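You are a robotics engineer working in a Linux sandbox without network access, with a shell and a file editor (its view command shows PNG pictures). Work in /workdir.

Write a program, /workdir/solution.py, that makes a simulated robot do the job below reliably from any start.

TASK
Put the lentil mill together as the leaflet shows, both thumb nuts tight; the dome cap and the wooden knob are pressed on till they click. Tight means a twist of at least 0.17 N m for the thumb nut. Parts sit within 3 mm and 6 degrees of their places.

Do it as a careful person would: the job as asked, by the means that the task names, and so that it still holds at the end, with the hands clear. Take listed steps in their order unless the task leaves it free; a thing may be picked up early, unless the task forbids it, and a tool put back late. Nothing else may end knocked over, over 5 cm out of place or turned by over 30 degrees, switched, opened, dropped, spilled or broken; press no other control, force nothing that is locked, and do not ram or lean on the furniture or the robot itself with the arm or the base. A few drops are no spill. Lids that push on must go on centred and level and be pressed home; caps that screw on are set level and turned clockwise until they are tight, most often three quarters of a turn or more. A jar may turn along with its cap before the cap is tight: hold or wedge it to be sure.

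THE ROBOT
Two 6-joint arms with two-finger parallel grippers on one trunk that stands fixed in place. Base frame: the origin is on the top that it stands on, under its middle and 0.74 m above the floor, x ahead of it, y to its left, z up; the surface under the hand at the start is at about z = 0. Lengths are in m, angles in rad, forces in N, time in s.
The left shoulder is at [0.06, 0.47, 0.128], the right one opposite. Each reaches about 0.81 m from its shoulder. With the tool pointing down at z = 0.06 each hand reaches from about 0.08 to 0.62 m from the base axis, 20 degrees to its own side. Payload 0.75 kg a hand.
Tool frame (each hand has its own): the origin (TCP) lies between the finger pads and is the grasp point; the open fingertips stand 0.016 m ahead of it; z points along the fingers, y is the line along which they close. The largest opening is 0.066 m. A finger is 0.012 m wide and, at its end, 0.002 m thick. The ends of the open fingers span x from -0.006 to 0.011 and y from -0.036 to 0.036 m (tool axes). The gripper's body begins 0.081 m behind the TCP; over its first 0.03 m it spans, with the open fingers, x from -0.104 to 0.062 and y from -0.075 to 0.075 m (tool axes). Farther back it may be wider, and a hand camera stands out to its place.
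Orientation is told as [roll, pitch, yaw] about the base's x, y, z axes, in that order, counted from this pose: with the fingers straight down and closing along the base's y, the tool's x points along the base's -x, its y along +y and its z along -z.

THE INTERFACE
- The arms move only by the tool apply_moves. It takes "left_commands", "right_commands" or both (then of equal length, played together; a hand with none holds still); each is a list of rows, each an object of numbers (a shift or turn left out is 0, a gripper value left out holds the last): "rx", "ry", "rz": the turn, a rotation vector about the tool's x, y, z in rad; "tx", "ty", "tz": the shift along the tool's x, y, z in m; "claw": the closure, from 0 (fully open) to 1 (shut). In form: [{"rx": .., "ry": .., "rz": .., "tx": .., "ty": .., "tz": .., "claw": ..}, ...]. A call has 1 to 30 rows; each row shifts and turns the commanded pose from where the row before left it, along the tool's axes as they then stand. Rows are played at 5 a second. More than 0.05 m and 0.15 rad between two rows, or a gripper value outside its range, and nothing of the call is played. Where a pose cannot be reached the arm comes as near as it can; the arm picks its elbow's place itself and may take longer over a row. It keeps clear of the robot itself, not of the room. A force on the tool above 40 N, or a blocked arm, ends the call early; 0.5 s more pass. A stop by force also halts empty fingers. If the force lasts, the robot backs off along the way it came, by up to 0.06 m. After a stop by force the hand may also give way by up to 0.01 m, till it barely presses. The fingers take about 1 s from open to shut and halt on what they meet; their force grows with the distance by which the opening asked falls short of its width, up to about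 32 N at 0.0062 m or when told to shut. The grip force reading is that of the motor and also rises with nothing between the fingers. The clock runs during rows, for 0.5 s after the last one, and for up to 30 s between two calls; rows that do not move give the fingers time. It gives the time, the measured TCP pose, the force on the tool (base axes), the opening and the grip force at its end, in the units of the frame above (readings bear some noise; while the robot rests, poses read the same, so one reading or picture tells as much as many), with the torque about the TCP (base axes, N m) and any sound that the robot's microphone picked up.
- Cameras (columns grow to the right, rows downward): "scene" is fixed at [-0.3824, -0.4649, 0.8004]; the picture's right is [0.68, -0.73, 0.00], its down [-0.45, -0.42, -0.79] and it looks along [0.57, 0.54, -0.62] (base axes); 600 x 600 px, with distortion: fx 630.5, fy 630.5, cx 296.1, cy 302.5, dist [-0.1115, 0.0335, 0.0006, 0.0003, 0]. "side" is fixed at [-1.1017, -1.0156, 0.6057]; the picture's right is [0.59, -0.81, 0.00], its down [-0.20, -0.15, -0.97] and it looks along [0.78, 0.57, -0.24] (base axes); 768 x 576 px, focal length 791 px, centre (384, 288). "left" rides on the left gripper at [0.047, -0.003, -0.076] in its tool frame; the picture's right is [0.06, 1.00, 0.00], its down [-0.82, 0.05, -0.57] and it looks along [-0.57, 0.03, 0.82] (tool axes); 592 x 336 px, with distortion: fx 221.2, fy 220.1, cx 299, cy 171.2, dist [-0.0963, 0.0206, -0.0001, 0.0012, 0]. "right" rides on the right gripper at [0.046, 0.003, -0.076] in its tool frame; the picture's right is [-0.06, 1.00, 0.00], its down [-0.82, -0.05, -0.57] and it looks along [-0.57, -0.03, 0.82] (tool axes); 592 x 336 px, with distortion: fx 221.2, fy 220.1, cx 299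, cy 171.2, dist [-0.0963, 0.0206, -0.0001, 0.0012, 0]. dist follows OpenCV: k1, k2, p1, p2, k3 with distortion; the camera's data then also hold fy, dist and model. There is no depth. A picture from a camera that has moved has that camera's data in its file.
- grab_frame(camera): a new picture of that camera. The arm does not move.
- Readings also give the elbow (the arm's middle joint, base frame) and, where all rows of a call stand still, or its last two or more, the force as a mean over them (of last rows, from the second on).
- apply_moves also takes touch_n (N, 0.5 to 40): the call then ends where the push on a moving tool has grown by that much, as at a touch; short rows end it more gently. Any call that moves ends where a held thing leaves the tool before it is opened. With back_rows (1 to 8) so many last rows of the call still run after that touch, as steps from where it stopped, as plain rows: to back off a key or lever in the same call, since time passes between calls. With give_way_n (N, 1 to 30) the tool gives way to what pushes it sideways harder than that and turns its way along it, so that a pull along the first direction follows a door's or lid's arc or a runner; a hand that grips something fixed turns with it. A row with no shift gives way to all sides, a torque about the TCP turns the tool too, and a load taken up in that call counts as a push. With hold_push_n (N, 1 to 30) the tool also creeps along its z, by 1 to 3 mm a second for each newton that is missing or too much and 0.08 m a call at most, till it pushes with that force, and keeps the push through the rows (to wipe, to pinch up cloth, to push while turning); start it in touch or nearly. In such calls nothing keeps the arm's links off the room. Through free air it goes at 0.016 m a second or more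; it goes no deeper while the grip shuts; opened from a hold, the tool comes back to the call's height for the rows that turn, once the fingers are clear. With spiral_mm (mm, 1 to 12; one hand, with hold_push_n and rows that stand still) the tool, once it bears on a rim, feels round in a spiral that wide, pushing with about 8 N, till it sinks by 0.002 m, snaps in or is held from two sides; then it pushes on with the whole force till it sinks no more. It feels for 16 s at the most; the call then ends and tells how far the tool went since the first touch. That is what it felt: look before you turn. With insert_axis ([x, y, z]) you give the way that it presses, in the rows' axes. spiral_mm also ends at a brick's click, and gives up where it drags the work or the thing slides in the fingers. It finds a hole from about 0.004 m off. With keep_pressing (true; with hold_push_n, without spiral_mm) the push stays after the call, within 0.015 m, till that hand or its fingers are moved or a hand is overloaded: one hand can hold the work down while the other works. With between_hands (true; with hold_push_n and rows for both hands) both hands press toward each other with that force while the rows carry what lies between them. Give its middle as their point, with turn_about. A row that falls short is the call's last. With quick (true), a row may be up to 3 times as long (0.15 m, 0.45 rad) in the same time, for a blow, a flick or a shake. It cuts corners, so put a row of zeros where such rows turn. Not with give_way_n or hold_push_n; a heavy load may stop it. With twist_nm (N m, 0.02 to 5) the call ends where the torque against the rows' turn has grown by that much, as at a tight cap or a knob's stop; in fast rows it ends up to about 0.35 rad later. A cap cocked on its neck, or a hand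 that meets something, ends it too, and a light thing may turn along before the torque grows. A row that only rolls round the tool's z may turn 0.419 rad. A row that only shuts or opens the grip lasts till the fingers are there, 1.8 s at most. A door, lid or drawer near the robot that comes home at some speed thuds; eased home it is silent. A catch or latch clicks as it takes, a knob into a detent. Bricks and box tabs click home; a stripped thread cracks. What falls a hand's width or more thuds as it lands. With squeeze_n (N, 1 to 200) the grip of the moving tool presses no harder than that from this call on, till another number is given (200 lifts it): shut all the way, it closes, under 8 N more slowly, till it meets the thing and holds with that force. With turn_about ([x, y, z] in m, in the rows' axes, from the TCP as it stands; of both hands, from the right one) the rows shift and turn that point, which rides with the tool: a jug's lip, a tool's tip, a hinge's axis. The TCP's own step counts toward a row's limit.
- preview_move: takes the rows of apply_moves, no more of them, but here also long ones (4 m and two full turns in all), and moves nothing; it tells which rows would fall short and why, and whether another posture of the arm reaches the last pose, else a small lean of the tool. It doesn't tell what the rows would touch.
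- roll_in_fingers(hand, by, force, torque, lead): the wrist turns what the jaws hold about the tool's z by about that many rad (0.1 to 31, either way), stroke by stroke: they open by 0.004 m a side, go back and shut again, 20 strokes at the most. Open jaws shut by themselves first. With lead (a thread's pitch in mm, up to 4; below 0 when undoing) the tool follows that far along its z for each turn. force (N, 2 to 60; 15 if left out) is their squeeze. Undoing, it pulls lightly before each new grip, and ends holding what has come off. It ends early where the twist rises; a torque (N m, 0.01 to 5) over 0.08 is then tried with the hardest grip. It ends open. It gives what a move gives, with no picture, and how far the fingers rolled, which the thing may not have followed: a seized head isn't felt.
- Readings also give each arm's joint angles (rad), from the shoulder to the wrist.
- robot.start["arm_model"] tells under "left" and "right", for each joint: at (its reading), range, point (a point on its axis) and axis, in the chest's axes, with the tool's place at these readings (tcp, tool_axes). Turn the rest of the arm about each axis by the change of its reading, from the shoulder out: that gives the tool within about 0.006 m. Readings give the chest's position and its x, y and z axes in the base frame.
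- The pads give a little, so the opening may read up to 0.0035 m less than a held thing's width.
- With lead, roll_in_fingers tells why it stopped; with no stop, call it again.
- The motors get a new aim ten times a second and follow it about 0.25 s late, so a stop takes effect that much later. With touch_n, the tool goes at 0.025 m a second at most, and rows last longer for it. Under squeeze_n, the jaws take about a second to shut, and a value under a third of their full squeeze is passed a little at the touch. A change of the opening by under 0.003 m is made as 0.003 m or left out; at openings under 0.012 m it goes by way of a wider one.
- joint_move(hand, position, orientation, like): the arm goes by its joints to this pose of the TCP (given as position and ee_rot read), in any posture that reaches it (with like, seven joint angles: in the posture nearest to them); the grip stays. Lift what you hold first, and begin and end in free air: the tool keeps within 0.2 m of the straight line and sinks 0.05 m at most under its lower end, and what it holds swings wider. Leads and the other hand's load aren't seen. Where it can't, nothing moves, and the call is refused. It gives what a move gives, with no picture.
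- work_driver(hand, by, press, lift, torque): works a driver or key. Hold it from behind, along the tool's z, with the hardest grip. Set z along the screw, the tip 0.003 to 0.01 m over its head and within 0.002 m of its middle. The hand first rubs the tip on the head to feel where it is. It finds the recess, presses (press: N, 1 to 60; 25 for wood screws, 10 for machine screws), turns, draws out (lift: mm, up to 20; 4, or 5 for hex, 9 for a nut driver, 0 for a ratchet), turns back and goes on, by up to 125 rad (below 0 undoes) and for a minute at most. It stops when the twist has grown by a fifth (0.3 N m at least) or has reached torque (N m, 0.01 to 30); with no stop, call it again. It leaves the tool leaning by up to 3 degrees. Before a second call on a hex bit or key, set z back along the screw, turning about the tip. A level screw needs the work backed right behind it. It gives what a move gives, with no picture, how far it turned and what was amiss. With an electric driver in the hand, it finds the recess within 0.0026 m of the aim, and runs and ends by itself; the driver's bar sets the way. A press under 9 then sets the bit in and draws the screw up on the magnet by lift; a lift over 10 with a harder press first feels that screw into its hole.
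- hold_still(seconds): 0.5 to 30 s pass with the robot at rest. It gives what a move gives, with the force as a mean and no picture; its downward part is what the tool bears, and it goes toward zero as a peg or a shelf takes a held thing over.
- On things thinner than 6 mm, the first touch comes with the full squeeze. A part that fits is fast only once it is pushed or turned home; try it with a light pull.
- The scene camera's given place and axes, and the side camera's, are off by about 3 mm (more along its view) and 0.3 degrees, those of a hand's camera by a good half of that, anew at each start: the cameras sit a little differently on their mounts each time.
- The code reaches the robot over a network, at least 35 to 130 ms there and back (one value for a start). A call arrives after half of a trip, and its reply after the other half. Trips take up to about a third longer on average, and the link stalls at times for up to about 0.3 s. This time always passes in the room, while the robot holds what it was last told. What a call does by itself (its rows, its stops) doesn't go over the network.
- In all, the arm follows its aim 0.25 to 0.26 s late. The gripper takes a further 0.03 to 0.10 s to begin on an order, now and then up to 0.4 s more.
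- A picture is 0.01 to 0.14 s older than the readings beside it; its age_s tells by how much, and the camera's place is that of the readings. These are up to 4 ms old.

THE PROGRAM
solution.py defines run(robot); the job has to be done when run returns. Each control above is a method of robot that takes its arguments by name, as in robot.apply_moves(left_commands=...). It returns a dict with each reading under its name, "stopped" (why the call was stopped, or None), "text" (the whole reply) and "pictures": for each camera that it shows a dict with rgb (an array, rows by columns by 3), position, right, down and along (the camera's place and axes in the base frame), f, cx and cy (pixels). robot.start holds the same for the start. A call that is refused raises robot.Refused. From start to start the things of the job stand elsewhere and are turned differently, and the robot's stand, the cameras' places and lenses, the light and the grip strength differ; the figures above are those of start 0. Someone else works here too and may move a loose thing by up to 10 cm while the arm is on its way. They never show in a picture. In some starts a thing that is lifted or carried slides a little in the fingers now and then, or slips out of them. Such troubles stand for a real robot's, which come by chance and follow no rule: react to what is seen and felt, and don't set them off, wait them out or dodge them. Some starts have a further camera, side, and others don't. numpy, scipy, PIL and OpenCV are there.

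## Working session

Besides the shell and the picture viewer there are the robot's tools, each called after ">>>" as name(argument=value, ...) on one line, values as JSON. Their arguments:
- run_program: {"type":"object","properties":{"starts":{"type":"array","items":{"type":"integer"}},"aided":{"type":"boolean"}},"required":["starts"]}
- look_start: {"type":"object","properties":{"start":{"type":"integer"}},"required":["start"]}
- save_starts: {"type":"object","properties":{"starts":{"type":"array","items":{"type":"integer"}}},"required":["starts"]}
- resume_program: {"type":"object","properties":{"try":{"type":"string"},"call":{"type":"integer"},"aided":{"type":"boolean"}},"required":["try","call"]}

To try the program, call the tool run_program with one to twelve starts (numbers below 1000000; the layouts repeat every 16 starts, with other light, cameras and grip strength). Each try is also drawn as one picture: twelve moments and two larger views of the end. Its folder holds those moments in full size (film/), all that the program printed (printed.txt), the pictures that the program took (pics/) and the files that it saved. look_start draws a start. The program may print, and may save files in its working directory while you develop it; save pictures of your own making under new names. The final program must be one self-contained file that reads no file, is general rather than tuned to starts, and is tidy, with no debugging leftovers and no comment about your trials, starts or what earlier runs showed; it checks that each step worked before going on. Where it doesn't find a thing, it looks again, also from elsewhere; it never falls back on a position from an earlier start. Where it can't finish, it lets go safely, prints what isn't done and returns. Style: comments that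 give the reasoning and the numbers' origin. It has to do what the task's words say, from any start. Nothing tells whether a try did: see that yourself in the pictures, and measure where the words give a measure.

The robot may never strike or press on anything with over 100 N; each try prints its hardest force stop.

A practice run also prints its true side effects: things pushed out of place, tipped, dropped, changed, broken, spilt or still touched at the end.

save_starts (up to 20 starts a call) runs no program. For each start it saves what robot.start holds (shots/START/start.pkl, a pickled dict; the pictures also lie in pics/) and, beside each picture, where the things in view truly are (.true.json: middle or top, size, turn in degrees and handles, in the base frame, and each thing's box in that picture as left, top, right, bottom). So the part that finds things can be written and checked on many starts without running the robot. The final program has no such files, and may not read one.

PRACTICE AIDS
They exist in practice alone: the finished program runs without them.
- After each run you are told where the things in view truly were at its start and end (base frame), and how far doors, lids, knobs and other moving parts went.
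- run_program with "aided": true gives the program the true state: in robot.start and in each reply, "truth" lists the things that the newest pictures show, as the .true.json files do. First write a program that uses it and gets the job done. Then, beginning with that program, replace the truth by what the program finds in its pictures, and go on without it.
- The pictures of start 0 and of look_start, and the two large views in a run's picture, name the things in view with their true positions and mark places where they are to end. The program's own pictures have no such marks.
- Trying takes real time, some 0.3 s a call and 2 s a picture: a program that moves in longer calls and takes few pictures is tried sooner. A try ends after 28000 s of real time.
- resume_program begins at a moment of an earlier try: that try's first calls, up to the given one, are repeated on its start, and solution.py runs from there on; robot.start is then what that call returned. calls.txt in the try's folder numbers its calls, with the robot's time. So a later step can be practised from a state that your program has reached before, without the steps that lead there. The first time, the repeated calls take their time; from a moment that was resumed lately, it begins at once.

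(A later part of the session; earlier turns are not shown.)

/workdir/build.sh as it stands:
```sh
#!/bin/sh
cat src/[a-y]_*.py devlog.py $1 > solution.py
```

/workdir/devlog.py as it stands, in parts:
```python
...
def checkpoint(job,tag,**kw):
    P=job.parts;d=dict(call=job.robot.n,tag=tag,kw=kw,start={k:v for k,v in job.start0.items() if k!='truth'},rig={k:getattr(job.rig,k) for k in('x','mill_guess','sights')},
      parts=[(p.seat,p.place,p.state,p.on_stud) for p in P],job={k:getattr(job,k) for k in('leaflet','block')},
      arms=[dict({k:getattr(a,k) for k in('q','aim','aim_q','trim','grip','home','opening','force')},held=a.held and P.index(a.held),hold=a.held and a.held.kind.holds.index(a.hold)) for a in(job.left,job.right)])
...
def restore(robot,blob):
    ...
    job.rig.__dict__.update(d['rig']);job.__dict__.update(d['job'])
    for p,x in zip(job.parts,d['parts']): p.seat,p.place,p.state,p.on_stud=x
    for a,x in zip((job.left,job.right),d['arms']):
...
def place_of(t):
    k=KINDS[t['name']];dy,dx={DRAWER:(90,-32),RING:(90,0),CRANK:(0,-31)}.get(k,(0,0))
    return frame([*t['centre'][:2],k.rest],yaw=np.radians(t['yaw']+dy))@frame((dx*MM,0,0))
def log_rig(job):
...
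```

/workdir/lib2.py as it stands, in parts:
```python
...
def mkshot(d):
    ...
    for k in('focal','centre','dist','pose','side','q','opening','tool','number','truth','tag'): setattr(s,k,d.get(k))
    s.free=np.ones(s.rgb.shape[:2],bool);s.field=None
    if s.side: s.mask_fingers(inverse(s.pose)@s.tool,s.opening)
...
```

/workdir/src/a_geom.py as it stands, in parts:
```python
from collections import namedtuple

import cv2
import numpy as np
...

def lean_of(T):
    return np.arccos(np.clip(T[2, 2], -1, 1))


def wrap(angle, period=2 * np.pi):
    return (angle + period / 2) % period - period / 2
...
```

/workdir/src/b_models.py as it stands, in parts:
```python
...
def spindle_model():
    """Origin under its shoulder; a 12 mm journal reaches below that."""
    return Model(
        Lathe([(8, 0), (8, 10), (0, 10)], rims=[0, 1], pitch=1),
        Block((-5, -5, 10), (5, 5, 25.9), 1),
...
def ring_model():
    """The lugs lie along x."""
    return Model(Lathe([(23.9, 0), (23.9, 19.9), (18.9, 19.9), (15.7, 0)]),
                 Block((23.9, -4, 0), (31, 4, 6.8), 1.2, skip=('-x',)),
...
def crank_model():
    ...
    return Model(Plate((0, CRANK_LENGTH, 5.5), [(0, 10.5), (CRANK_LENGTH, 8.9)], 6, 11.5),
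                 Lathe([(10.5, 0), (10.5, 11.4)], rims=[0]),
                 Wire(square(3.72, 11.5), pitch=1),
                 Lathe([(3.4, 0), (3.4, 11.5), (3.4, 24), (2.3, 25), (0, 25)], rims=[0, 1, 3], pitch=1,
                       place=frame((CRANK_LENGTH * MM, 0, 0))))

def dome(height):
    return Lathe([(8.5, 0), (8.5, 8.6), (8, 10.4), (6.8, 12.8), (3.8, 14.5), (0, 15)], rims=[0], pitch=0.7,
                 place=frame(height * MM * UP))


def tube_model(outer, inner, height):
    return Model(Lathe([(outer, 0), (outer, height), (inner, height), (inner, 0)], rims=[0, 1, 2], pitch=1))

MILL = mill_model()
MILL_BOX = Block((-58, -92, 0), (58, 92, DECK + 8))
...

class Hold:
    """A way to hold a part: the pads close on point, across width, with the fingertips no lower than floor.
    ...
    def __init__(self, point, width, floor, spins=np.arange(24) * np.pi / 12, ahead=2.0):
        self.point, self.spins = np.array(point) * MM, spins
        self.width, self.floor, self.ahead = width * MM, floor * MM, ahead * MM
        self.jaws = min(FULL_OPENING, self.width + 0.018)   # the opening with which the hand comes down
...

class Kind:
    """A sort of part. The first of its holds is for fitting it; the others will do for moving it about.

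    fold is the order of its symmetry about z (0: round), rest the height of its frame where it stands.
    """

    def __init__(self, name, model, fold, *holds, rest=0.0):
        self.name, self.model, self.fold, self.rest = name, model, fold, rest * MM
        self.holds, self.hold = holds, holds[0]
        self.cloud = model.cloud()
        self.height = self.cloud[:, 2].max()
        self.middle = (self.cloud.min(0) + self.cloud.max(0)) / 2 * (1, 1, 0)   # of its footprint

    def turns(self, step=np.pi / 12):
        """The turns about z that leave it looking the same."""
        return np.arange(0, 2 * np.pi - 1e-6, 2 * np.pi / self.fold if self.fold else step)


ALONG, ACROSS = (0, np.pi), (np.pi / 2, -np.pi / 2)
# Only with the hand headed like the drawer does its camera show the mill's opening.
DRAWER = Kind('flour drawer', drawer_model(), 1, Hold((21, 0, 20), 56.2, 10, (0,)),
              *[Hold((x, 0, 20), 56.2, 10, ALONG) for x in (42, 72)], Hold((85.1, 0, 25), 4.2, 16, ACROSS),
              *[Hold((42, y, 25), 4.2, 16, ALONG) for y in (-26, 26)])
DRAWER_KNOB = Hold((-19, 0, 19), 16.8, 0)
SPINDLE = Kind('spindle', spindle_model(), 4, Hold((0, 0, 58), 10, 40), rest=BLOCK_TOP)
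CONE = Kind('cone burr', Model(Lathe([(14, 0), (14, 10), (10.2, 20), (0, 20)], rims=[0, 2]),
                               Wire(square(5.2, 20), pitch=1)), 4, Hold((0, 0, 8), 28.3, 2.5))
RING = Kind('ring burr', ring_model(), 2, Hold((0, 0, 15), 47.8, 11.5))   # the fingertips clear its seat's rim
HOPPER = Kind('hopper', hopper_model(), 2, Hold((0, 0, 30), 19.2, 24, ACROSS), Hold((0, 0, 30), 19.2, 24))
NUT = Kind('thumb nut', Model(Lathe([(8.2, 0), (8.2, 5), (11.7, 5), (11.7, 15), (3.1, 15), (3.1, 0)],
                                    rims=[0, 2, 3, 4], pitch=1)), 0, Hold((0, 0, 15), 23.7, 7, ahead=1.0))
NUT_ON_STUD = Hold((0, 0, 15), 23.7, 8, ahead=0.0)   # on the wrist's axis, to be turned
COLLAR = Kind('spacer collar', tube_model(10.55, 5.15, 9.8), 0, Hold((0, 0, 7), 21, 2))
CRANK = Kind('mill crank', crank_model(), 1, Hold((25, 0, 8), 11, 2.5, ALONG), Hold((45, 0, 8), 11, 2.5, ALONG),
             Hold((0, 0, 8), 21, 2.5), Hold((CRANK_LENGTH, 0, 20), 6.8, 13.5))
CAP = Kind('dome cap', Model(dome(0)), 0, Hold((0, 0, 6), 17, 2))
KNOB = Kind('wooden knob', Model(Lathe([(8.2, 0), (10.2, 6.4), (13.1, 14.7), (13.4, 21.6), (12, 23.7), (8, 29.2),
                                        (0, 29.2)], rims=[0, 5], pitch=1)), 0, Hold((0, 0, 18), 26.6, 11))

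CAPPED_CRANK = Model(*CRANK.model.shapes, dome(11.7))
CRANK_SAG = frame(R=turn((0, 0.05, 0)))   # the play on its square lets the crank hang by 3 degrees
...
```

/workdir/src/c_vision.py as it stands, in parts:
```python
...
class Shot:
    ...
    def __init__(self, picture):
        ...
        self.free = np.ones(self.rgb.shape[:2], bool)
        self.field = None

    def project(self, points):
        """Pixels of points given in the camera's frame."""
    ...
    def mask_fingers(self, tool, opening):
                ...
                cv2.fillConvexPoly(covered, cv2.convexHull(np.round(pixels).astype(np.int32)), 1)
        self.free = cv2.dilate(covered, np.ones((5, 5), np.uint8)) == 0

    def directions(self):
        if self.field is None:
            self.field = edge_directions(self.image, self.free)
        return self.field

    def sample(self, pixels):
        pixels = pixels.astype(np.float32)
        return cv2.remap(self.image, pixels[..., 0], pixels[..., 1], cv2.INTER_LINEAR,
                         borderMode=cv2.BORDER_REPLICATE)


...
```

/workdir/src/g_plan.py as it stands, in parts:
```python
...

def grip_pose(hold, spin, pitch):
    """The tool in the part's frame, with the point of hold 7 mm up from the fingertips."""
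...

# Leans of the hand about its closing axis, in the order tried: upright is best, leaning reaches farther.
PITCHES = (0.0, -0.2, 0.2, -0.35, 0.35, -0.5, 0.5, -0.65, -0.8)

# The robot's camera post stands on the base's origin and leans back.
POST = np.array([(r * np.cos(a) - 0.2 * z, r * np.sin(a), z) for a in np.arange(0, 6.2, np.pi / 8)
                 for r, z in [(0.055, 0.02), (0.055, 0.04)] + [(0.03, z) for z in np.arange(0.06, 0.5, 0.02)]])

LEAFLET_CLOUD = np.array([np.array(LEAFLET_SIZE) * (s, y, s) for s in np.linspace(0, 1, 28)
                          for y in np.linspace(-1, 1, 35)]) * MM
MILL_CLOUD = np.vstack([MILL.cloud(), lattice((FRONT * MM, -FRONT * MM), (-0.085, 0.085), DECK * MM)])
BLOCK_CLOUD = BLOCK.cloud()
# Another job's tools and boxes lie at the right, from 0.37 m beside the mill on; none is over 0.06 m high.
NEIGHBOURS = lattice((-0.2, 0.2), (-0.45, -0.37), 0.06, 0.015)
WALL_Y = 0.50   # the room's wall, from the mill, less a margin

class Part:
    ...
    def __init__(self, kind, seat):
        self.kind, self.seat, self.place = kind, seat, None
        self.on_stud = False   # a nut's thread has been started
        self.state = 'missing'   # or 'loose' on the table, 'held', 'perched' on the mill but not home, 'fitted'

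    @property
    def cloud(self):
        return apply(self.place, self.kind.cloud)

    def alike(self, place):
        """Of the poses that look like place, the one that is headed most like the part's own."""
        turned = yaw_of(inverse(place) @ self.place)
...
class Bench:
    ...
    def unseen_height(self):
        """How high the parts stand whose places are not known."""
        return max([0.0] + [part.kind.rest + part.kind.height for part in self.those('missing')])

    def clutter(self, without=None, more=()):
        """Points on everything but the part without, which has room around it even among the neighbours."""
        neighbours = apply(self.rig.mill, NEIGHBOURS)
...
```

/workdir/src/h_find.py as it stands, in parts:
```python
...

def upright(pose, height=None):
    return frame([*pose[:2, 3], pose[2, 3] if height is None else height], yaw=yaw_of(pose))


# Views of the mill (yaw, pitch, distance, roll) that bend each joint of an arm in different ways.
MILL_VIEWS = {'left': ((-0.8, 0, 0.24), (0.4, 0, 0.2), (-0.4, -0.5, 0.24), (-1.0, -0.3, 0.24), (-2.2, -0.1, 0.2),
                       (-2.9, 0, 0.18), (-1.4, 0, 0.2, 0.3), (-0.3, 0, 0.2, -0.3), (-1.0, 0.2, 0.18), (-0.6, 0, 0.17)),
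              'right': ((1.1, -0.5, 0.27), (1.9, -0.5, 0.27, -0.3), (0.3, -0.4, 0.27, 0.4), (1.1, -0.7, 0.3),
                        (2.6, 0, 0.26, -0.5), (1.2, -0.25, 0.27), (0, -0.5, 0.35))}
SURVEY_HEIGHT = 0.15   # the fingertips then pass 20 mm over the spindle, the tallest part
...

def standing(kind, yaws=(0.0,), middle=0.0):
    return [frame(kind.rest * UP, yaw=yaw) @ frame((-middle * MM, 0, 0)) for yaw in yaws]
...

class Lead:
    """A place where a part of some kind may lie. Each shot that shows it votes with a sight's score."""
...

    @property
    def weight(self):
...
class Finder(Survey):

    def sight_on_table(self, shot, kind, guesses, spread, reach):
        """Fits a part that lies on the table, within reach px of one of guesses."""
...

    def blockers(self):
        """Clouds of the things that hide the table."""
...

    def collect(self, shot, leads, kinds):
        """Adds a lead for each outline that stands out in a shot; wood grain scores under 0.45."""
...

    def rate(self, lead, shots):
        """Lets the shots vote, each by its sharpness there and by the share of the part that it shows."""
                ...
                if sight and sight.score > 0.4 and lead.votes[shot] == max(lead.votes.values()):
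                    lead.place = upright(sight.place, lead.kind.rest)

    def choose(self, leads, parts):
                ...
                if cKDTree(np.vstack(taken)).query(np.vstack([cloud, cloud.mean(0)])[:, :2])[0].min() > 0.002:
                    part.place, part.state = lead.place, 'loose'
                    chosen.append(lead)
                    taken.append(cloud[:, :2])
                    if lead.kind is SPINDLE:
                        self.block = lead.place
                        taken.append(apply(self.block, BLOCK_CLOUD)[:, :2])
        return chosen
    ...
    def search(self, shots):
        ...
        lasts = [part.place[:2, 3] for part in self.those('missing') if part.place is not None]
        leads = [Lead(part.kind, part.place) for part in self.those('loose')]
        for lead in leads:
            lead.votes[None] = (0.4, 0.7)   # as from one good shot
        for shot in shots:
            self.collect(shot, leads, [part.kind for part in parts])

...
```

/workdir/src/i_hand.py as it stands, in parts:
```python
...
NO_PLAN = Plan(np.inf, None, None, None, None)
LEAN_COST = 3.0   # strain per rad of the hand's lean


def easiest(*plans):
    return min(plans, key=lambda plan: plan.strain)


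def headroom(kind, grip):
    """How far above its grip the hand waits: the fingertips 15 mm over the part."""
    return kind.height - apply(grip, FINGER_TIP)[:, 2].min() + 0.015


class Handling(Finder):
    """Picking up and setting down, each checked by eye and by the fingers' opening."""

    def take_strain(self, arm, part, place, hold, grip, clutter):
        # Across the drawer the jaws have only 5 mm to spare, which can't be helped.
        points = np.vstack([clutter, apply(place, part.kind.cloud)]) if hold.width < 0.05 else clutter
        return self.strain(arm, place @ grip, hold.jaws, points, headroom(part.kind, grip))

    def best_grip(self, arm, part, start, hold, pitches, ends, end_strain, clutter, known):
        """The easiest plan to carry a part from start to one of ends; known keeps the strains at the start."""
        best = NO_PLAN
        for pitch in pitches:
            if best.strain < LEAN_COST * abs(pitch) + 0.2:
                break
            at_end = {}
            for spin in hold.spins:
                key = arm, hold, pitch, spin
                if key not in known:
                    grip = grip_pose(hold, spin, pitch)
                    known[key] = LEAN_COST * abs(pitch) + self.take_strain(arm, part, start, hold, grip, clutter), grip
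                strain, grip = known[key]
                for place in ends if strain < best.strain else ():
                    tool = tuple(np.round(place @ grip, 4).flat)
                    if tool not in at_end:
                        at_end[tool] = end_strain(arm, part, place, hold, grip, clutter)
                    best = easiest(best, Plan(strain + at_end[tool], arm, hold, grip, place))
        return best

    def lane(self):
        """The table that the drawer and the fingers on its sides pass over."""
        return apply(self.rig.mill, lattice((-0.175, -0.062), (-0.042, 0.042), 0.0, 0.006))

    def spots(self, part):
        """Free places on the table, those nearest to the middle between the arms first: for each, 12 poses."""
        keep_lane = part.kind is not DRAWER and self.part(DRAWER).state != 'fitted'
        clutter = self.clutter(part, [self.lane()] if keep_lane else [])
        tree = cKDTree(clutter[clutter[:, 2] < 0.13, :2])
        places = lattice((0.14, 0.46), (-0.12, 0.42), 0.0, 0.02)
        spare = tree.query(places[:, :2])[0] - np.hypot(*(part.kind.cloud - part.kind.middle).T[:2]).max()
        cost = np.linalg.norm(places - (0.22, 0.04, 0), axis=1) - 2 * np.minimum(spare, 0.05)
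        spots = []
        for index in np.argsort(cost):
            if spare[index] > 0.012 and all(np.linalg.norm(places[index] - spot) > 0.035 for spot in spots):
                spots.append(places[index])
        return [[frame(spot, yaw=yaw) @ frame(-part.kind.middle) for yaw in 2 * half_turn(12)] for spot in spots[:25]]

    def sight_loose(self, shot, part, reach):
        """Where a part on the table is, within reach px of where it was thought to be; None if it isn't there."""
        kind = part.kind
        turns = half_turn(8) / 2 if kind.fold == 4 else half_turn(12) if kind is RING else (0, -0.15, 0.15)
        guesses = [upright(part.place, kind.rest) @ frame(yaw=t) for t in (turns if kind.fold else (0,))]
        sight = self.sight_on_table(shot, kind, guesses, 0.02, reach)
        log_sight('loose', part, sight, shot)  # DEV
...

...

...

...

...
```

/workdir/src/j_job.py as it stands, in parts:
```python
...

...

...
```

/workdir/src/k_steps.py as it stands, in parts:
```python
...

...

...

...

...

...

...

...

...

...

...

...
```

View /workdir/tmp/a.png

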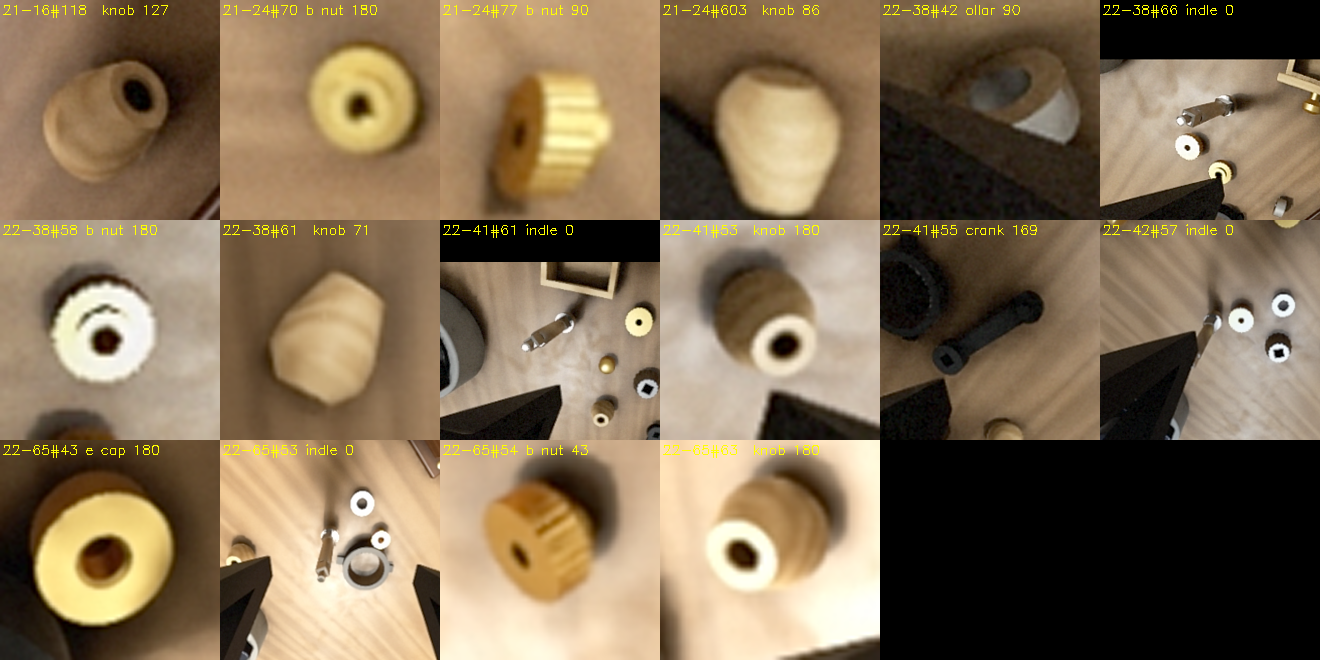

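```bash
cd /workdir && export OPENBLAS_NUM_THREADS=1 && mkdir -p old/src_022 && cp src/*.py old/src_022/ && cat > ed.py <<'E'
def sub(f,a,b,n=1):
    f='/workdir/'+(f if '/' in f or f.startswith('dev') else 'src/'+f);s=open(f).read();assert s.count(a)==n,(f,a,s.count(a));open(f,'w').write(s.replace(a,b))
def between(f,a,b,new):
    "replace from a up to (not including) b; b=None: to the end"
    f='/workdir/'+(f if '/' in f or f.startswith('dev') else 'src/'+f);s=open(f).read();assert s.count(a)==1,(f,a,s.count(a));i=s.index(a);j=len(s) if b is None else s.index(b,i+1)
    open(f,'w').write(s[:i]+new+s[j:])
E
python3 - <<'E'
from ed import *
# ---- geometry
sub('a_geom.py','''def wrap(''','''def upright(pose, height=None):
    return frame([*pose[:2, 3], pose[2, 3] if height is None else height], yaw=yaw_of(pose))


def stands(pose):
    return pose[2, 2] > 0.95


def wrap(''')
sub('a_geom.py','''def lean_of(T):
    return np.arccos(np.clip(T[2, 2], -1, 1))


''','')
sub('h_find.py','''def upright(pose, height=None):
    return frame([*pose[:2, 3], pose[2, 3] if height is None else height], yaw=yaw_of(pose))


''','')
# ---- models
sub('b_models.py','''    """Origin under its shoulder; a 12 mm journal reaches below that."""
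    return Model(
        Lathe([(8, 0), (8, 10), (0, 10)], rims=[0, 1], pitch=1),''','''    """Origin under its shoulder."""
    return Model(
        Lathe([(0, -12), (5, -12), (5, 0), (8, 0), (8, 10), (0, 10)], rims=[1, 3, 4], pitch=1),''')
sub('b_models.py','Lathe([(23.9, 0), (23.9, 19.9), (18.9, 19.9), (15.7, 0)]),','Lathe([(23.9, 0), (23.9, 19.9), (18.9, 19.9), (15.7, 0), (23.9, 0)], rims=range(4)),')
sub('b_models.py','''                 Lathe([(10.5, 0), (10.5, 11.4)], rims=[0]),
                 Wire(square(3.72, 11.5), pitch=1),''','''                 Lathe([(0, 0), (10.5, 0), (10.5, 11.4)], rims=[1]),
                 Wire(square(3.72, 0), pitch=1), Wire(square(3.72, 11.5), pitch=1),''')
sub('b_models.py','''Lathe([(3.4, 0), (3.4, 11.5), (3.4, 24)''','''Lathe([(3.4, 0), (3.4, 11.5), (3.4, 24)''')
between('b_models.py','def dome(height)','MILL = mill_model()','''def dome(height):
    return Lathe([(3.3, 0), (8.5, 0), (8.5, 8.6), (8, 10.4), (6.8, 12.8), (3.8, 14.5), (0, 15)], rims=[0, 1], pitch=0.7,
                 place=frame(height * MM * UP))


''')
between('b_models.py','class Kind:','CAPPED_CRANK =','''class Kind:
    """A sort of part. The first of its holds is for fitting it; the others will do for moving it about.

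    fold is the order of its symmetry about z (0: round). After a fall it may also come to rest
    tilted about its y by one of tilts, or about its x by one of rolls (degrees).
    """

    def __init__(self, name, model, fold, *holds, tilts=(), rolls=()):
        self.name, self.model, self.fold = name, model, fold
        self.holds, self.hold = holds, holds[0]
        self.cloud = model.cloud()
        self.rests = [self.resting(turn(np.radians(t)))
                      for t in [(0, 0, 0)] + [(0, t, 0) for t in tilts] + [(t, 0, 0) for t in rolls]]

    def resting(self, R):
        """The pose with axes R in which it lies on the table, in the middle of its footprint."""
        cloud = self.cloud @ R.T
        return frame(-cloud.min(0) - np.ptp(cloud, axis=0) * (0.5, 0.5, 0), R)

    def foot(self, place):
        return apply(place, self.cloud)[:, 2].min()

    def top(self, place):
        return apply(place, self.cloud)[:, 2].max()

    def grounded(self, place, like):
        """place, put back on what the part rests on at like."""
        place = upright(place) if stands(like) else place
        return lifted(place, self.foot(like) - self.foot(place))

    def turns(self, step=np.pi / 12):
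        """The turns about z that leave it looking the same."""
        return np.arange(0, 2 * np.pi - 1e-6, 2 * np.pi / self.fold if self.fold else step)


ALONG, ACROSS = (0, np.pi), (np.pi / 2, -np.pi / 2)
# Only with the hand headed like the drawer does its camera show the mill's opening. Leaning
# forward, the fingers would meet the mill; leaning far back, the drawer's front plate.
DRAWER = Kind('flour drawer', drawer_model(), 1, Hold((19, 0, 20), 56.2, 10, (0,), (0, -0.1, -0.2)),
              *[Hold((x, 0, 20), 56.2, 10, ALONG) for x in (42, 72)], Hold((85.1, 0, 25), 4.2, 16, ACROSS),
              *[Hold((42, y, 25), 4.2, 16, ALONG) for y in (-26, 26)])
DRAWER_KNOB = Hold((-19, 0, 19), 16.8, 0)
SPINDLE = Kind('spindle', spindle_model(), 4, Hold((0, 0, 58), 10, 40), tilts=[92.5])
CONE = Kind('cone burr', Model(Lathe([(0, 0), (14, 0), (14, 10), (10.2, 20), (0, 20)], rims=[1, 3]),
                               Wire(square(5.2, 0), pitch=1), Wire(square(5.2, 20), pitch=1)),
            4, Hold((0, 0, 8), 28.3, 2.5), tilts=[90, 111, 180])
# On the ring the fingertips stay clear of its seat's rim.
RING = Kind('ring burr', ring_model(), 2, Hold((0, 0, 15), 47.8, 11.5), rolls=[90, 180])
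HOPPER = Kind('hopper', hopper_model(), 2, Hold((0, 0, 30), 19.2, 24, ACROSS), Hold((0, 0, 30), 19.2, 24))
# A nut is turned about the wrist's axis: the hand is upright, and the nut on that axis or nearly.
NUT = Kind('thumb nut', Model(Lathe([(8.2, 0), (8.2, 5), (11.7, 5), (11.7, 15), (3.1, 15), (3.1, 0), (8.2, 0)],
                                    rims=[0, 2, 3, 4, 5], pitch=1)),
           0, Hold((0, 0, 15), 23.7, 7, leans=(0,), ahead=1.0), Hold((0, 0, 13), 23.7, 5), tilts=[45, 90, 180])
NUT_ON_STUD = Hold((0, 0, 15), 23.7, 8, ahead=0.0)
COLLAR = Kind('spacer collar', Model(Lathe([(10.55, 0), (10.55, 9.8), (5.15, 9.8), (5.15, 0), (10.55, 0)],
                                           rims=[0, 1, 2], pitch=1)), 0, Hold((0, 0, 7), 21, 2), tilts=[90])
CRANK = Kind('mill crank', crank_model(), 1, Hold((25, 0, 8), 11, 2.5, ALONG), Hold((45, 0, 8), 11, 2.5, ALONG),
             Hold((0, 0, 8), 21, 2.5), Hold((CRANK_LENGTH, 0, 20), 6.8, 13.5), tilts=[190], rolls=[90, -90])
CAP = Kind('dome cap', Model(dome(0)), 0, Hold((0, 0, 6), 17, 2), tilts=[90, 135, 180])
KNOB = Kind('wooden knob', Model(Lathe([(4.3, 0), (8.2, 0), (10.2, 6.4), (13.1, 14.7), (13.4, 21.6), (12, 23.7),
                                        (8, 29.2), (0, 29.2)], rims=[0, 1, 6], pitch=1)),
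            0, Hold((0, 0, 18), 26.6, 11), tilts=[71, 88, 127, 180])
KNOB_HEIGHT = 0.0292
SPINDLE_IN_BLOCK = Model(*SPINDLE.model.shapes, *BLOCK.shapes)
''')
between('b_models.py','class Hold:','        self.width, self.floor','''# Leans of the hand about its closing axis, in the order tried: upright is best, leaning reaches farther.
LEANS = (0.0, -0.1, 0.1, -0.2, 0.2, -0.35, 0.35, -0.5, 0.5, -0.65, -0.8)


class Hold:
    """A way to hold a part: the pads close on point, across width, with the fingertips no lower than floor.

    spins lists the hand's headings in the part's frame, where only some will do. The point lies
    ahead of the wrist's axis, along the tool's x, by as much as the middle of the pads does.
    """

    def __init__(self, point, width, floor, spins=np.arange(24) * np.pi / 12, leans=LEANS, ahead=2.0):
        self.point, self.spins, self.leans = np.array(point) * MM, spins, leans
''')
sub('j_job.py','KNOB.height','KNOB_HEIGHT',2)
# ---- vision
sub('c_vision.py','''        self.field = None

    def project''','''        self.field = self.tinted = None

    def project''')
sub('c_vision.py','''        self.free = cv2.dilate(covered, np.ones((5, 5), np.uint8)) == 0
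''','''        self.free = cv2.dilate(covered, np.ones((5, 5), np.uint8)) == 0

    def by_tint(self):
        """The shot in yellowness and brightness: a brass dome's outline is soft in the one, but sharp in the other."""
        if self.tinted is None:
            soft = cv2.GaussianBlur(self.image, (0, 0), 0.7)
            yellow = (soft[..., :2].mean(2) - soft[..., 2]) / (soft.mean(2) + 20)
            self.tinted = copy(self)
            self.tinted.image = np.dstack([250 * (yellow - np.median(yellow)), 0.7 * self.image.mean(2)])
            self.tinted.field = None
        return self.tinted
''')
sub('a_geom.py','from collections import namedtuple\n','from collections import namedtuple\nfrom copy import copy\n')
sub('./lib2.py','s.field=None','s.field=s.tinted=None')
# ---- planning
between('g_plan.py','def grip_pose(','# The robot\'s camera post','''def grip_pose(hold, spin, pitch, floors=()):
    """The tool in the part's frame, with the point of hold 7 mm up from the fingertips.

    These stay above each of floors, given as a normal and a height along it, or else above that of hold.
    """
    R = hand_axes(spin, pitch)
    tool = frame(hold.point - R @ (hold.ahead, 0, 9 * MM), R)
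    tips = np.vstack([FINGER_TIP + (0, side * (hold.jaws / 2 + 2.5 * MM), 0) for side in (-1, 1)])
    for normal, height in floors or [(UP, hold.floor)]:
        way = normal - R[:, 1] * (normal @ R[:, 1])   # the part stays midway between the fingers
        tool[:3, 3] += way * max(0.0, height - (apply(tool, tips) @ normal).min()) / (way @ normal)
    return tool


Grip = namedtuple('Grip', 'strain hold tool')
LEAN_COST = 3.0   # strain per rad of the hand's lean


def grips_for(kind, holds, before=UP, after=UP):
    """The grips, easiest first, for a part whose direction before points up when it is taken, and after when it is left.

    To tip it, the hand leans half that turn one way at first, and as far the other way in the end.
    """
    grips = []
    for hold in holds:
        floors = [(UP, hold.floor) if up[2] > 0.95 else (up, (kind.cloud @ up).min() + 2 * MM) for up in (before, after)]
        for spin in hold.spins:
            ups = np.array([before, after]) @ turn((0, 0, spin))
            askew = np.abs(ups[:, 1]).max()   # of the closing axis; it is best level
            for lean in hold.leans if askew < (0.55 if kind is CRANK else 0.2) else ():
                tool = grip_pose(hold, spin, np.arctan2(*ups.sum(0)[::2]) + lean, floors)
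                grips.append(Grip(LEAN_COST * (abs(lean) + askew) + 1.0 * (hold is not holds[0]), hold, tool))
    return sorted(grips, key=lambda grip: grip.strain)


''')
between('g_plan.py','        self.on_stud = False','    @property','''        self.state = 'missing'   # or 'loose' on the table, 'held', 'perched' on the mill but not home, 'fitted'
        self.on_stud = False     # a nut's thread has been started
        self.tumbled = False     # it may have fallen over

    def lose(self):
        self.state, self.tumbled = 'missing', True

''')
between('g_plan.py','        return max([0.0] + [part.kind.rest','\n    def clutter','''        return max([0.0] + [part.kind.top(rest) + 0.005 for part in self.those('missing') for rest in part.kind.rests])
''')
between('i_hand.py','LEAN_COST = 3.0','    def lane(self)','''

def easiest(*plans):
    return min(plans, key=lambda plan: plan.strain)


def headroom(kind, place, grip):
    """How far above its grip the hand waits: the fingertips 15 mm over the part."""
    return kind.top(place) - apply(place @ grip, FINGER_TIP)[:, 2].min() + 0.015


def headings(kind, up, count=12):
    """Poses all round in which a part rests at the origin with its direction up pointing up."""
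    axis = np.cross(up, UP)
    R = turn(unit(axis + (0, 1e-9, 0)) * np.arctan2(np.linalg.norm(axis), up[2]))
    return [frame(yaw=yaw) @ kind.resting(R) for yaw in 2 * half_turn(count)]


def next_ups(kind, up):
    """The directions to turn up next, for a fallen part that has up pointing up: the hand can tip it by 95 degrees."""
    if up[2] > -0.15:
        return [UP]
    if kind is CRANK:
        # On its back, the fingers can't get at its pin; set down askew, it rolls onto its side.
        return [unit((up[0], side, -0.87)) for side in (-0.5, 0.5)]
    return [side for side in (turn((0, 0, t))[0] for t in 2 * half_turn(12)) if side @ up > -0.1]


class Planner:
    """Weighs the ways to take one part, with everything else where it is now, and remembers what it has weighed."""

    def __init__(self, bench, part, more=()):
        self.bench, self.part, self.kind = bench, part, part.kind
        self.clutter, self.known = bench.clutter(part, more), {}

    def recall(self, weigh, arm, place, grip):
        key = weigh, arm, grip.hold, np.round(place @ grip.tool + 1e-7, 4).tobytes()
        if key not in self.known:
            self.known[key] = weigh(arm, place, grip)
        return self.known[key]

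    def on_table(self, arm, place, grip):
        # Across the drawer the jaws have only 5 mm to spare, which can't be helped.
        points = np.vstack([self.clutter, apply(place, self.kind.cloud)]) if grip.hold.width < 0.05 else self.clutter
        return self.bench.strain(arm, place @ grip.tool, grip.hold.jaws, points, headroom(self.kind, place, grip.tool))

    def on_mill(self, arm, place, grip):
        if self.kind is DRAWER:
            return max(self.bench.strain(arm, place @ frame((x, 0, 0)) @ grip.tool, FULL_OPENING, self.clutter, 0.04)
                       for x in (-0.095, -0.041))
        return self.bench.strain(arm, place @ grip.tool, grip.hold.width + 0.008, self.clutter,
                                 WAYS_IN[self.kind][0] * MM + 0.015)

    def carry(self, arm, start, grips, ends, weigh_end, onward=None, best=NO_PLAN):
        """The easiest plan from start to one of ends, or best; onward gives the strain of what follows an end."""
        for grip in grips:
            if best.strain < grip.strain + 0.2:
                break
            first = grip.strain + self.recall(self.on_table, arm, start, grip)
            for end in ends if first < best.strain else ():
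                strain = first + self.recall(weigh_end, arm, end, grip)
                if strain < best.strain:
                    best = easiest(best, Plan(strain + (onward(end) if onward else 0), arm, grip.hold, grip.tool, end))
        return best

    def to_seat(self, start, turns=None):
        """The left hand fits every part: the mill stands within its easy reach, but not within the right one's."""
        if not stands(start):
            return NO_PLAN
        seat = self.bench.rig.mill @ self.part.seat
        ends = [seat @ frame(yaw=t) for t in (self.kind.turns() if turns is None else turns)]
        if 'grips' not in self.known:
            self.known['grips'] = grips_for(self.kind, self.kind.holds[:1])
        return self.carry(self.bench.left, start, self.known['grips'], ends, self.on_mill)

    def to_table(self, start, ups, spots, onward=None):
        """The easiest plan to bring the part to one of spots, the first ones rather, with one of ups pointing up."""
        ways = [(grips_for(self.kind, self.kind.holds, start[2, :3], up), headings(self.kind, up)) for up in ups]
        best = NO_PLAN
        for number, spot in enumerate(spots):
            if best.strain < 1 + 0.3 * number:
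                break
            for grips, poses in ways:
                for arm in self.bench.arms:
                    best = self.carry(arm, start, grips, [frame(spot) @ pose for pose in poses], self.on_table, onward, best)
        return best

    def onward(self, place):
        """The strain of the move that would follow from place."""
        alike = place[:3, 3] if stands(place) and not self.kind.fold else place
        key = np.round(alike, 3).tobytes()
        if key not in self.known:
            self.known[key] = (self.to_seat(place) if stands(place) else self.to_table(
                place, next_ups(self.kind, place[2, :3]), [place[:3, 3] * (1, 1, 0)])).strain
        return self.known[key]

    def shift(self):
        """The easiest plan to set the part where it can be taken on from; a fallen one is tipped if that can be done."""
        start, spots = self.part.place, self.bench.spots(self.part)
        plan = NO_PLAN if stands(start) else self.to_table(start, next_ups(self.kind, start[2, :3]), spots[:8])
        return plan if plan.strain < 4 else easiest(plan, self.to_table(start, [start[2, :3]], spots, self.onward))


class Handling(Finder):
    """Picking up and setting down, each checked by eye and by the fingers' opening."""

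''')
between('i_hand.py','    def spots(self','    def sight_held','''    def spots(self, part):
        """Free places on the table, those nearest to the middle between the arms first."""
        keep_lane = part.kind is not DRAWER and self.part(DRAWER).state != 'fitted'
        clutter = self.clutter(part, [self.lane()] if keep_lane else [])
        tree = cKDTree(clutter[clutter[:, 2] < 0.13, :2])
        places = lattice((0.14, 0.46), (-0.12, 0.42), 0.0, 0.02)
        radius = np.hypot(*apply(part.kind.resting(part.place[:3, :3]), part.kind.cloud).T[:2]).max()
        spare = tree.query(places[:, :2])[0] - radius
        cost = np.linalg.norm(places - (0.22, 0.04, 0), axis=1) - 2 * np.minimum(spare, 0.05)
        spots = []
        for index in np.argsort(cost):
            if spare[index] > 0.012 and all(np.linalg.norm(places[index] - spot) > 0.035 for spot in spots):
                spots.append(places[index])
        return spots[:25]

    def sight_loose(self, shot, part, reach):
        """Where a part on the table is, within reach px of where it was thought to be; None if it isn't there."""
        kind = part.kind
        turns = half_turn(8) / 2 if kind.fold == 4 else half_turn(12) if kind is RING else (0,)
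        guesses = [part.place @ frame(yaw=t) for t in turns]
        if kind.fold in (1, 2) or not stands(part.place):
            guesses += [nudge(part.place, np.r_[0, 0, 0, 0, 0, t]) for t in (-0.15, 0.15)]
        sight = self.sight_on_table(shot, kind, guesses, 0.02, reach)
        log_sight('loose', part, sight, shot)  # DEV
        if not sight or sight.score < 0.36:
            return None
        return part.alike(upright(sight.place) if stands(part.place) else sight.place)

''')
between('i_hand.py','    def grasp(self','    def let_go','''    def grasp(self, arm, part, place, hold, grip):
        """From just above a part at place, brings the tool to grip (part's frame) and closes the fingers."""
        arm.arrive(place @ grip, 0.005 * UP)
        arm.fingers(0.0)
        log('   opening', arm.opening * 1e3, hold.width * 1e3, arm.reply[arm.side + '_finger_force'])  # DEV
        if not hold.fits(arm.opening):
            part.lose()
            arm.fingers(hold.jaws)
            raise Trouble('the fingers did not close on the %s' % part.kind.name)
        # The fingers have centred it; it still stands where it did, which tells its height and its lean.
        shot = arm.look()
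        arm.held, arm.hold, arm.grip, part.state = part, hold, inverse(shot.tool) @ place, 'held'
        arm.grip[:3, 3] -= (0, apply(arm.grip, hold.point)[1], 0)
        self.sight_held(shot, arm, first=True)

    def take(self, part, plan):
        """Picks up a loose part. Returns False, with the part's place corrected, if it lies otherwise than planned."""
        arm, planned, rise = plan.arm, part.place, headroom(part.kind, part.place, plan.grip)
        self.make_way(arm)
        self.travel(arm, lifted(planned @ plan.grip, rise), plan.hold.jaws)
        for reach in (24, 8):
            place = self.sight_loose(arm.look(), part, reach)
            if place is None:
                part.state = 'missing'
                raise Trouble('the %s is not where it was' % part.kind.name)
            self.put(part, part.kind.grounded(place, planned))
            if np.hypot(*gap(place, planned)[:2]) > 0.012 or abs(gap(place, planned)[5]) > 0.15:
                return False
            over = lifted(place @ plan.grip, rise)
            if np.hypot(*gap(over, arm.pose)[:2]) < 0.004 and abs(gap(over, arm.pose)[5]) < 0.05:
                break
            arm.glide(over, rest=2)
        self.grasp(arm, part, place, plan.hold, plan.grip)
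        arm.glide(lifted(arm.pose, 0.03), rest=0)
        return True

''')
between('i_hand.py',"        part.place = upright(part.place, 0.0)",None,'''        part.place = part.kind.grounded(part.place, place)
        if part.tumbled:
            part.lose()   # it may have rolled, or fallen over again

    def put_aside(self, arm):
        """Sets the held part down wherever there is room, the same way up as it was taken."""
        part, grip = arm.held, Grip(0, arm.hold, inverse(arm.grip))
        planner, poses = Planner(self, part), headings(part.kind, UP if stands(part.place) else part.place[2, :3])
        places = [frame(spot) @ pose for spot in self.spots(part) for pose in poses]
        self.set_down(arm, min(places, key=lambda place: planner.on_table(arm, place, grip)))
''')
# ---- finding
between('h_find.py','def standing(kind','class Lead:','''def standing(kind, yaws=(0.0,), middle=0.0, height=0.0):
    return [frame(height * MM * UP, yaw=yaw) @ frame((-middle * MM, 0, 0)) for yaw in yaws]


# The outline by which a part shows from above, the yaws at which to try it, and the poses that it may stand for.
Sign = namedtuple('Sign', 'kind outline yaws poses')
SIGNS = [Sign(DRAWER, level_edges(DRAWER, 31.8, 41), half_turn(36), standing(DRAWER, ALONG, 41)),
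         Sign(CRANK, level_edges(CRANK, 11.5, 32), half_turn(36), standing(CRANK, ALONG, 32)),
         Sign(SPINDLE, rings(BLOCK_TOP, 27), [0], standing(SPINDLE, half_turn(4) / 2, height=BLOCK_TOP)),
         Sign(CONE, rings(20, 10.2, 5.6), [0], standing(CONE, half_turn(6) / 2)),
         Sign(RING, rings(19.9, 23.9, 18.9), [0], standing(RING, half_turn(12))),
         Sign(HOPPER, rings(36, 36.1, 33.9, 9.6, 5.4), [0], standing(HOPPER, half_turn(36))),
         Sign(NUT, rings(15, 11.7, 3.1), [0], standing(NUT)),
         Sign(COLLAR, rings(9.8, 10.55, 5.15), [0], standing(COLLAR)),
         Sign(CAP, rings(7, 8.5), [0], standing(CAP)),
         Sign(KNOB, rings(21, 13.4), [0], standing(KNOB))]
LARGE = (DRAWER, SPINDLE, RING, HOPPER, CRANK)   # their details may pass for the small round parts


def fallen_sign(kind, rest):
    """The sign of a part that lies at rest: all that shows of it from straight above."""
    eye = apply(inverse(rest), 9 * UP)
    points, tangents = kind.model.edges(eye)
    flat = tangents @ rest[:3, :3].T * (1, 1, 0)
    keep = (np.linalg.norm(flat, axis=1) > 0.5) & ~kind.model.hides(points, eye)
    outline = apply(rest, points[keep]), unit(flat[keep])
    if abs(rest[2, 2]) > 0.99:
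        return Sign(kind, outline, [0], [frame(yaw=yaw) @ rest for yaw in half_turn(12 if kind.fold else 1)])
    return Sign(kind, outline, 2 * half_turn(72 if kind in (SPINDLE, CRANK) else 18),
                [frame(yaw=yaw) @ rest for yaw in (0, np.pi)])


FALLEN_SIGNS = [fallen_sign(sign.kind, rest) for sign in SIGNS for rest in sign.kind.rests[1:]]
FALLEN_SIGNS.append(Sign(SPINDLE, rings(22, 8), [0], standing(SPINDLE, half_turn(4) / 2, height=12)))   # on its journal


def in_block(kind, place):
    return kind is SPINDLE and stands(place) and kind.foot(place) > 0.0025


''')
between('h_find.py','    def sight_on_table','    def blockers','''    def put(self, part, place):
        part.place, part.state = place, 'loose'
        if in_block(part.kind, place):
            self.block = place

    def sight_on_table(self, shot, kind, guesses, spread, reach):
        """Fits a part that lies on the table, within reach px of one of guesses."""
        model = SPINDLE_IN_BLOCK if in_block(kind, guesses[0]) else kind.model
        # How a fallen part lies is known only roughly, and the height of its origin changes with that.
        tilt, height = (0.004, 0.0012) if abs(guesses[0][2, 2]) > 0.99 else (0.04, 0.0015)
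        return seek(shot.by_tint() if kind is CAP else shot, model, guesses,
                    belief(shot, (spread, spread, height), (tilt, tilt, 0.2)), reach, self.screens(shot), min(4, len(guesses)))

''')
between('h_find.py','    def collect(self','    def rate','''    def collect(self, shot, leads, parts):
        """Adds a lead for each outline that stands out in a shot."""
        y = self.rig.mill[1, 3]
        area = (0.0, y - 0.43), (0.64, y + WALL_Y)
        views = [TopView(picture, area, self.blockers()) for picture in (shot, shot.by_tint())]
        # Wood grain scores up to 0.3 on a long outline, and 0.44 on a small ring.
        tries = [(sign, views[sign.kind is CAP], 0.32 if sign.kind in (DRAWER, CRANK) else 0.42) for sign in SIGNS
                 if any(part.kind is sign.kind for part in parts)]
        for kind in {part.kind for part in parts if part.tumbled and part not in self.known}:
            # A fallen part's outline changes with the line of sight: it only stands out with the other parts blanked.
            view = TopView(shot.by_tint() if kind is CAP else shot, area, self.blockers() + [p.cloud for p in self.known])
            tries += [(sign, view, 0.2) for sign in FALLEN_SIGNS if sign.kind is kind]
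        for sign, view, least in tries:
            for peak, *spot, yaw in view.peaks(*sign.outline, sign.yaws, 3):
                spot = np.r_[spot, 0]
                rivals = [lead.peak for lead in leads if lead.sign is sign and np.linalg.norm(lead.spot - spot) < 0.006]
                if peak > max([least] + rivals):
                    guesses = [frame(spot, yaw=yaw) @ pose for pose in sign.poses]
                    sight = self.sight_on_table(shot, sign.kind, guesses, 0.004, 4)
                    if sight and sight.score > 0.3:
                        leads.append(Lead(sign.kind, sign.kind.grounded(sight.place, guesses[0]), sign, spot, peak))

''')
sub('h_find.py',"lead.place = upright(sight.place, lead.kind.rest)","lead.place = lead.kind.grounded(sight.place, lead.place)")
sub('h_find.py',"""                    part.place, part.state = lead.place, 'loose'
                    chosen.append(lead)
                    taken.append(cloud[:, :2])
                    if lead.kind is SPINDLE:
                        self.block = lead.place
""","""                    self.put(part, lead.place)
                    chosen.append(lead)
                    taken.append(cloud[:, :2])
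                    if in_block(lead.kind, lead.place):
""")
sub('h_find.py',"self.collect(shot, leads, [part.kind for part in parts])","self.collect(shot, leads, parts)",2)
sub('h_find.py',"""        leads = [Lead(part.kind, part.place) for part in self.those('loose')]
""","""        self.known = self.those('loose')
        leads = [Lead(part.kind, part.place) for part in self.known]
""")
# ---- steps
between('k_steps.py','    def seat_strain','    def shift','')
between('k_steps.py','    def in_lane','    def seat_part','''    def in_lane(self, part):
        if part.kind is DRAWER or self.part(DRAWER).state == 'fitted':
            return False
        return cKDTree(self.lane()[:, :2]).query(part.cloud[:, :2])[0].min() < 0.006

    def hemmed_in(self, part):
        """Whether the parts still to be fitted before it would leave no good way to take a loose part."""
        coming = [apply(self.rig.mill @ other.seat, other.kind.cloud) for other in self.parts[:self.parts.index(part)]]
        grips = [grip for grip in grips_for(part.kind, part.kind.holds[:1], *[part.place[2, :3]] * 2) if grip.strain < 0.7]

        def within_reach(planner):
            return any(planner.on_table(arm, part.place, grip) < 1.5 for grip in grips for arm in self.arms)

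        return not within_reach(Planner(self, part, coming)) and within_reach(Planner(self, part))

    def fetch(self, part):
        """One move toward having a loose part in the left hand: it may first be shifted, and so may others."""
        for other in self.those('loose'):
            if other is not part and (self.in_lane(other) or self.hemmed_in(other)):
                plan = Planner(self, other).shift()
                if plan is not NO_PLAN:
                    return self.shift(other, plan)
                if self.in_lane(other):
                    raise Trouble('the %s lies in the way of the drawer' % other.kind.name)
        planner = Planner(self, part)
        plan = planner.to_seat(part.place)
        # The spindle is safest in its block: on the table it has only its journal to stand on.
        reluctance = 4.0 if part.kind is SPINDLE else 0.5
        if plan.strain > reluctance + 0.7:
            detour = planner.shift()
            if detour.strain + reluctance < plan.strain:
                return self.shift(part, detour)
        if plan is NO_PLAN:
            raise Trouble('no grip suits the %s' % part.kind.name)
        log('  plan', part.kind.name, plan.strain, [np.degrees(Rotation.from_matrix((p @ plan.grip)[:3, :3] @ HAND_DOWN).as_euler('xyz'))[1:] for p in (part.place, plan.place)])  # DEV
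        if self.take(part, plan):
            part.seat, part.on_stud = inverse(self.rig.mill) @ plan.place, False
            self.left.heard = self.right.heard = ''

''')
sub('k_steps.py',"plan = self.plan(part, place, (0,))","plan = Planner(self, part).to_seat(place, (0,))")
sub('k_steps.py',"""            part.state = 'missing'
            raise Trouble('the %s is not on the mill'""","""            part.lose()
            raise Trouble('the %s is not on the mill'""")
sub('k_steps.py',"self.grasp(arm, part, plan.hold, plan.grip)","self.grasp(arm, part, upright(part.place), plan.hold, plan.grip)")
sub('k_steps.py',"""                    arm.held, part.place, part.state = None, arm.pose @ arm.grip, 'missing'
""","""                    arm.held, part.place = None, arm.pose @ arm.grip
                    part.lose()
""")
sub('k_steps.py',"""            # On the table it stands level again, and can be taken afresh. The spindle would not stand.
            if arm.held and part.kind is not SPINDLE:
                self.put_aside(arm)""","""            if arm.held:
                self.put_aside(arm)   # on the table it stands level again, and can be taken afresh""")
between('k_steps.py','    def lay_down','def run(robot)','\n')
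sub('k_steps.py',"self.take_stock, self.lay_down, ","self.take_stock, ")
sub('j_job.py',"self.grasp(arm, part, DRAWER_KNOB, grip)","self.grasp(arm, part, part.place, DRAWER_KNOB, grip)")
sub('j_job.py',"""            part.state = 'missing'
""","""            part.lose()
""")
sub('j_job.py',"""                knob.state = 'missing'
""","""                knob.lose()
""")
sub('j_job.py','''    """The left hand brings each part to its seat: the mill stands within its easy reach, but not the right one's."""

''','''    """Bringing each part to its seat."""

''')
between('j_job.py','# For each part: how high over','# The point of a part that meets','')
open('src/b_models.py','a').write('''
# For each part: how high over its seat it must arrive to clear what it goes onto, and the heights
# over its seat at which it meets a close fit (mm).
WAYS_IN = {SPINDLE: (32, (12,)),
           CONE: (86, (78, 66.3, 16)),
           RING: (86, (8,)),
           HOPPER: (66, (31.8, 20.1, 14.8)),
           NUT: (11.3, (11.3,)),
           COLLAR: (30, (22, 10.3)),
           CRANK: (19.7, (11.7,)),
           CAP: (8, (8,)),
           KNOB: (13.3, (13.3,))}

''')
sub('devlog.py',"return frame([*t['centre'][:2],k.rest]","return frame([*t['centre'][:2],BLOCK_TOP*MM*(k is SPINDLE)]")
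sub('devlog.py',"parts=[(p.seat,p.place,p.state,p.on_stud) for p in P]","parts=[(p.seat,p.place,p.state,p.on_stud,p.tumbled) for p in P]")
sub('devlog.py',"p.seat,p.place,p.state,p.on_stud=x","p.seat,p.place,p.state,p.on_stud,p.tumbled=(*x,False)[:5]")
E
grep -n "\.rest\b\|\.middle\|\.height\b\|PITCHES\|lean_of" src/*.py t7.py t8.py | grep -v "self.height(" | cut -c1-140; ./build.sh e0.py; cd tmp; time python3 -c "exec(open('../solution.py').read())"
```

```text
t7.py:6:    return frame([*t['centre'][:2],k.rest],yaw=np.radians(t['yaw']+dy))@frame((dx*MM,0,0))
real	0m0.778s
user	0m0.513s
sys	0m0.105s
```

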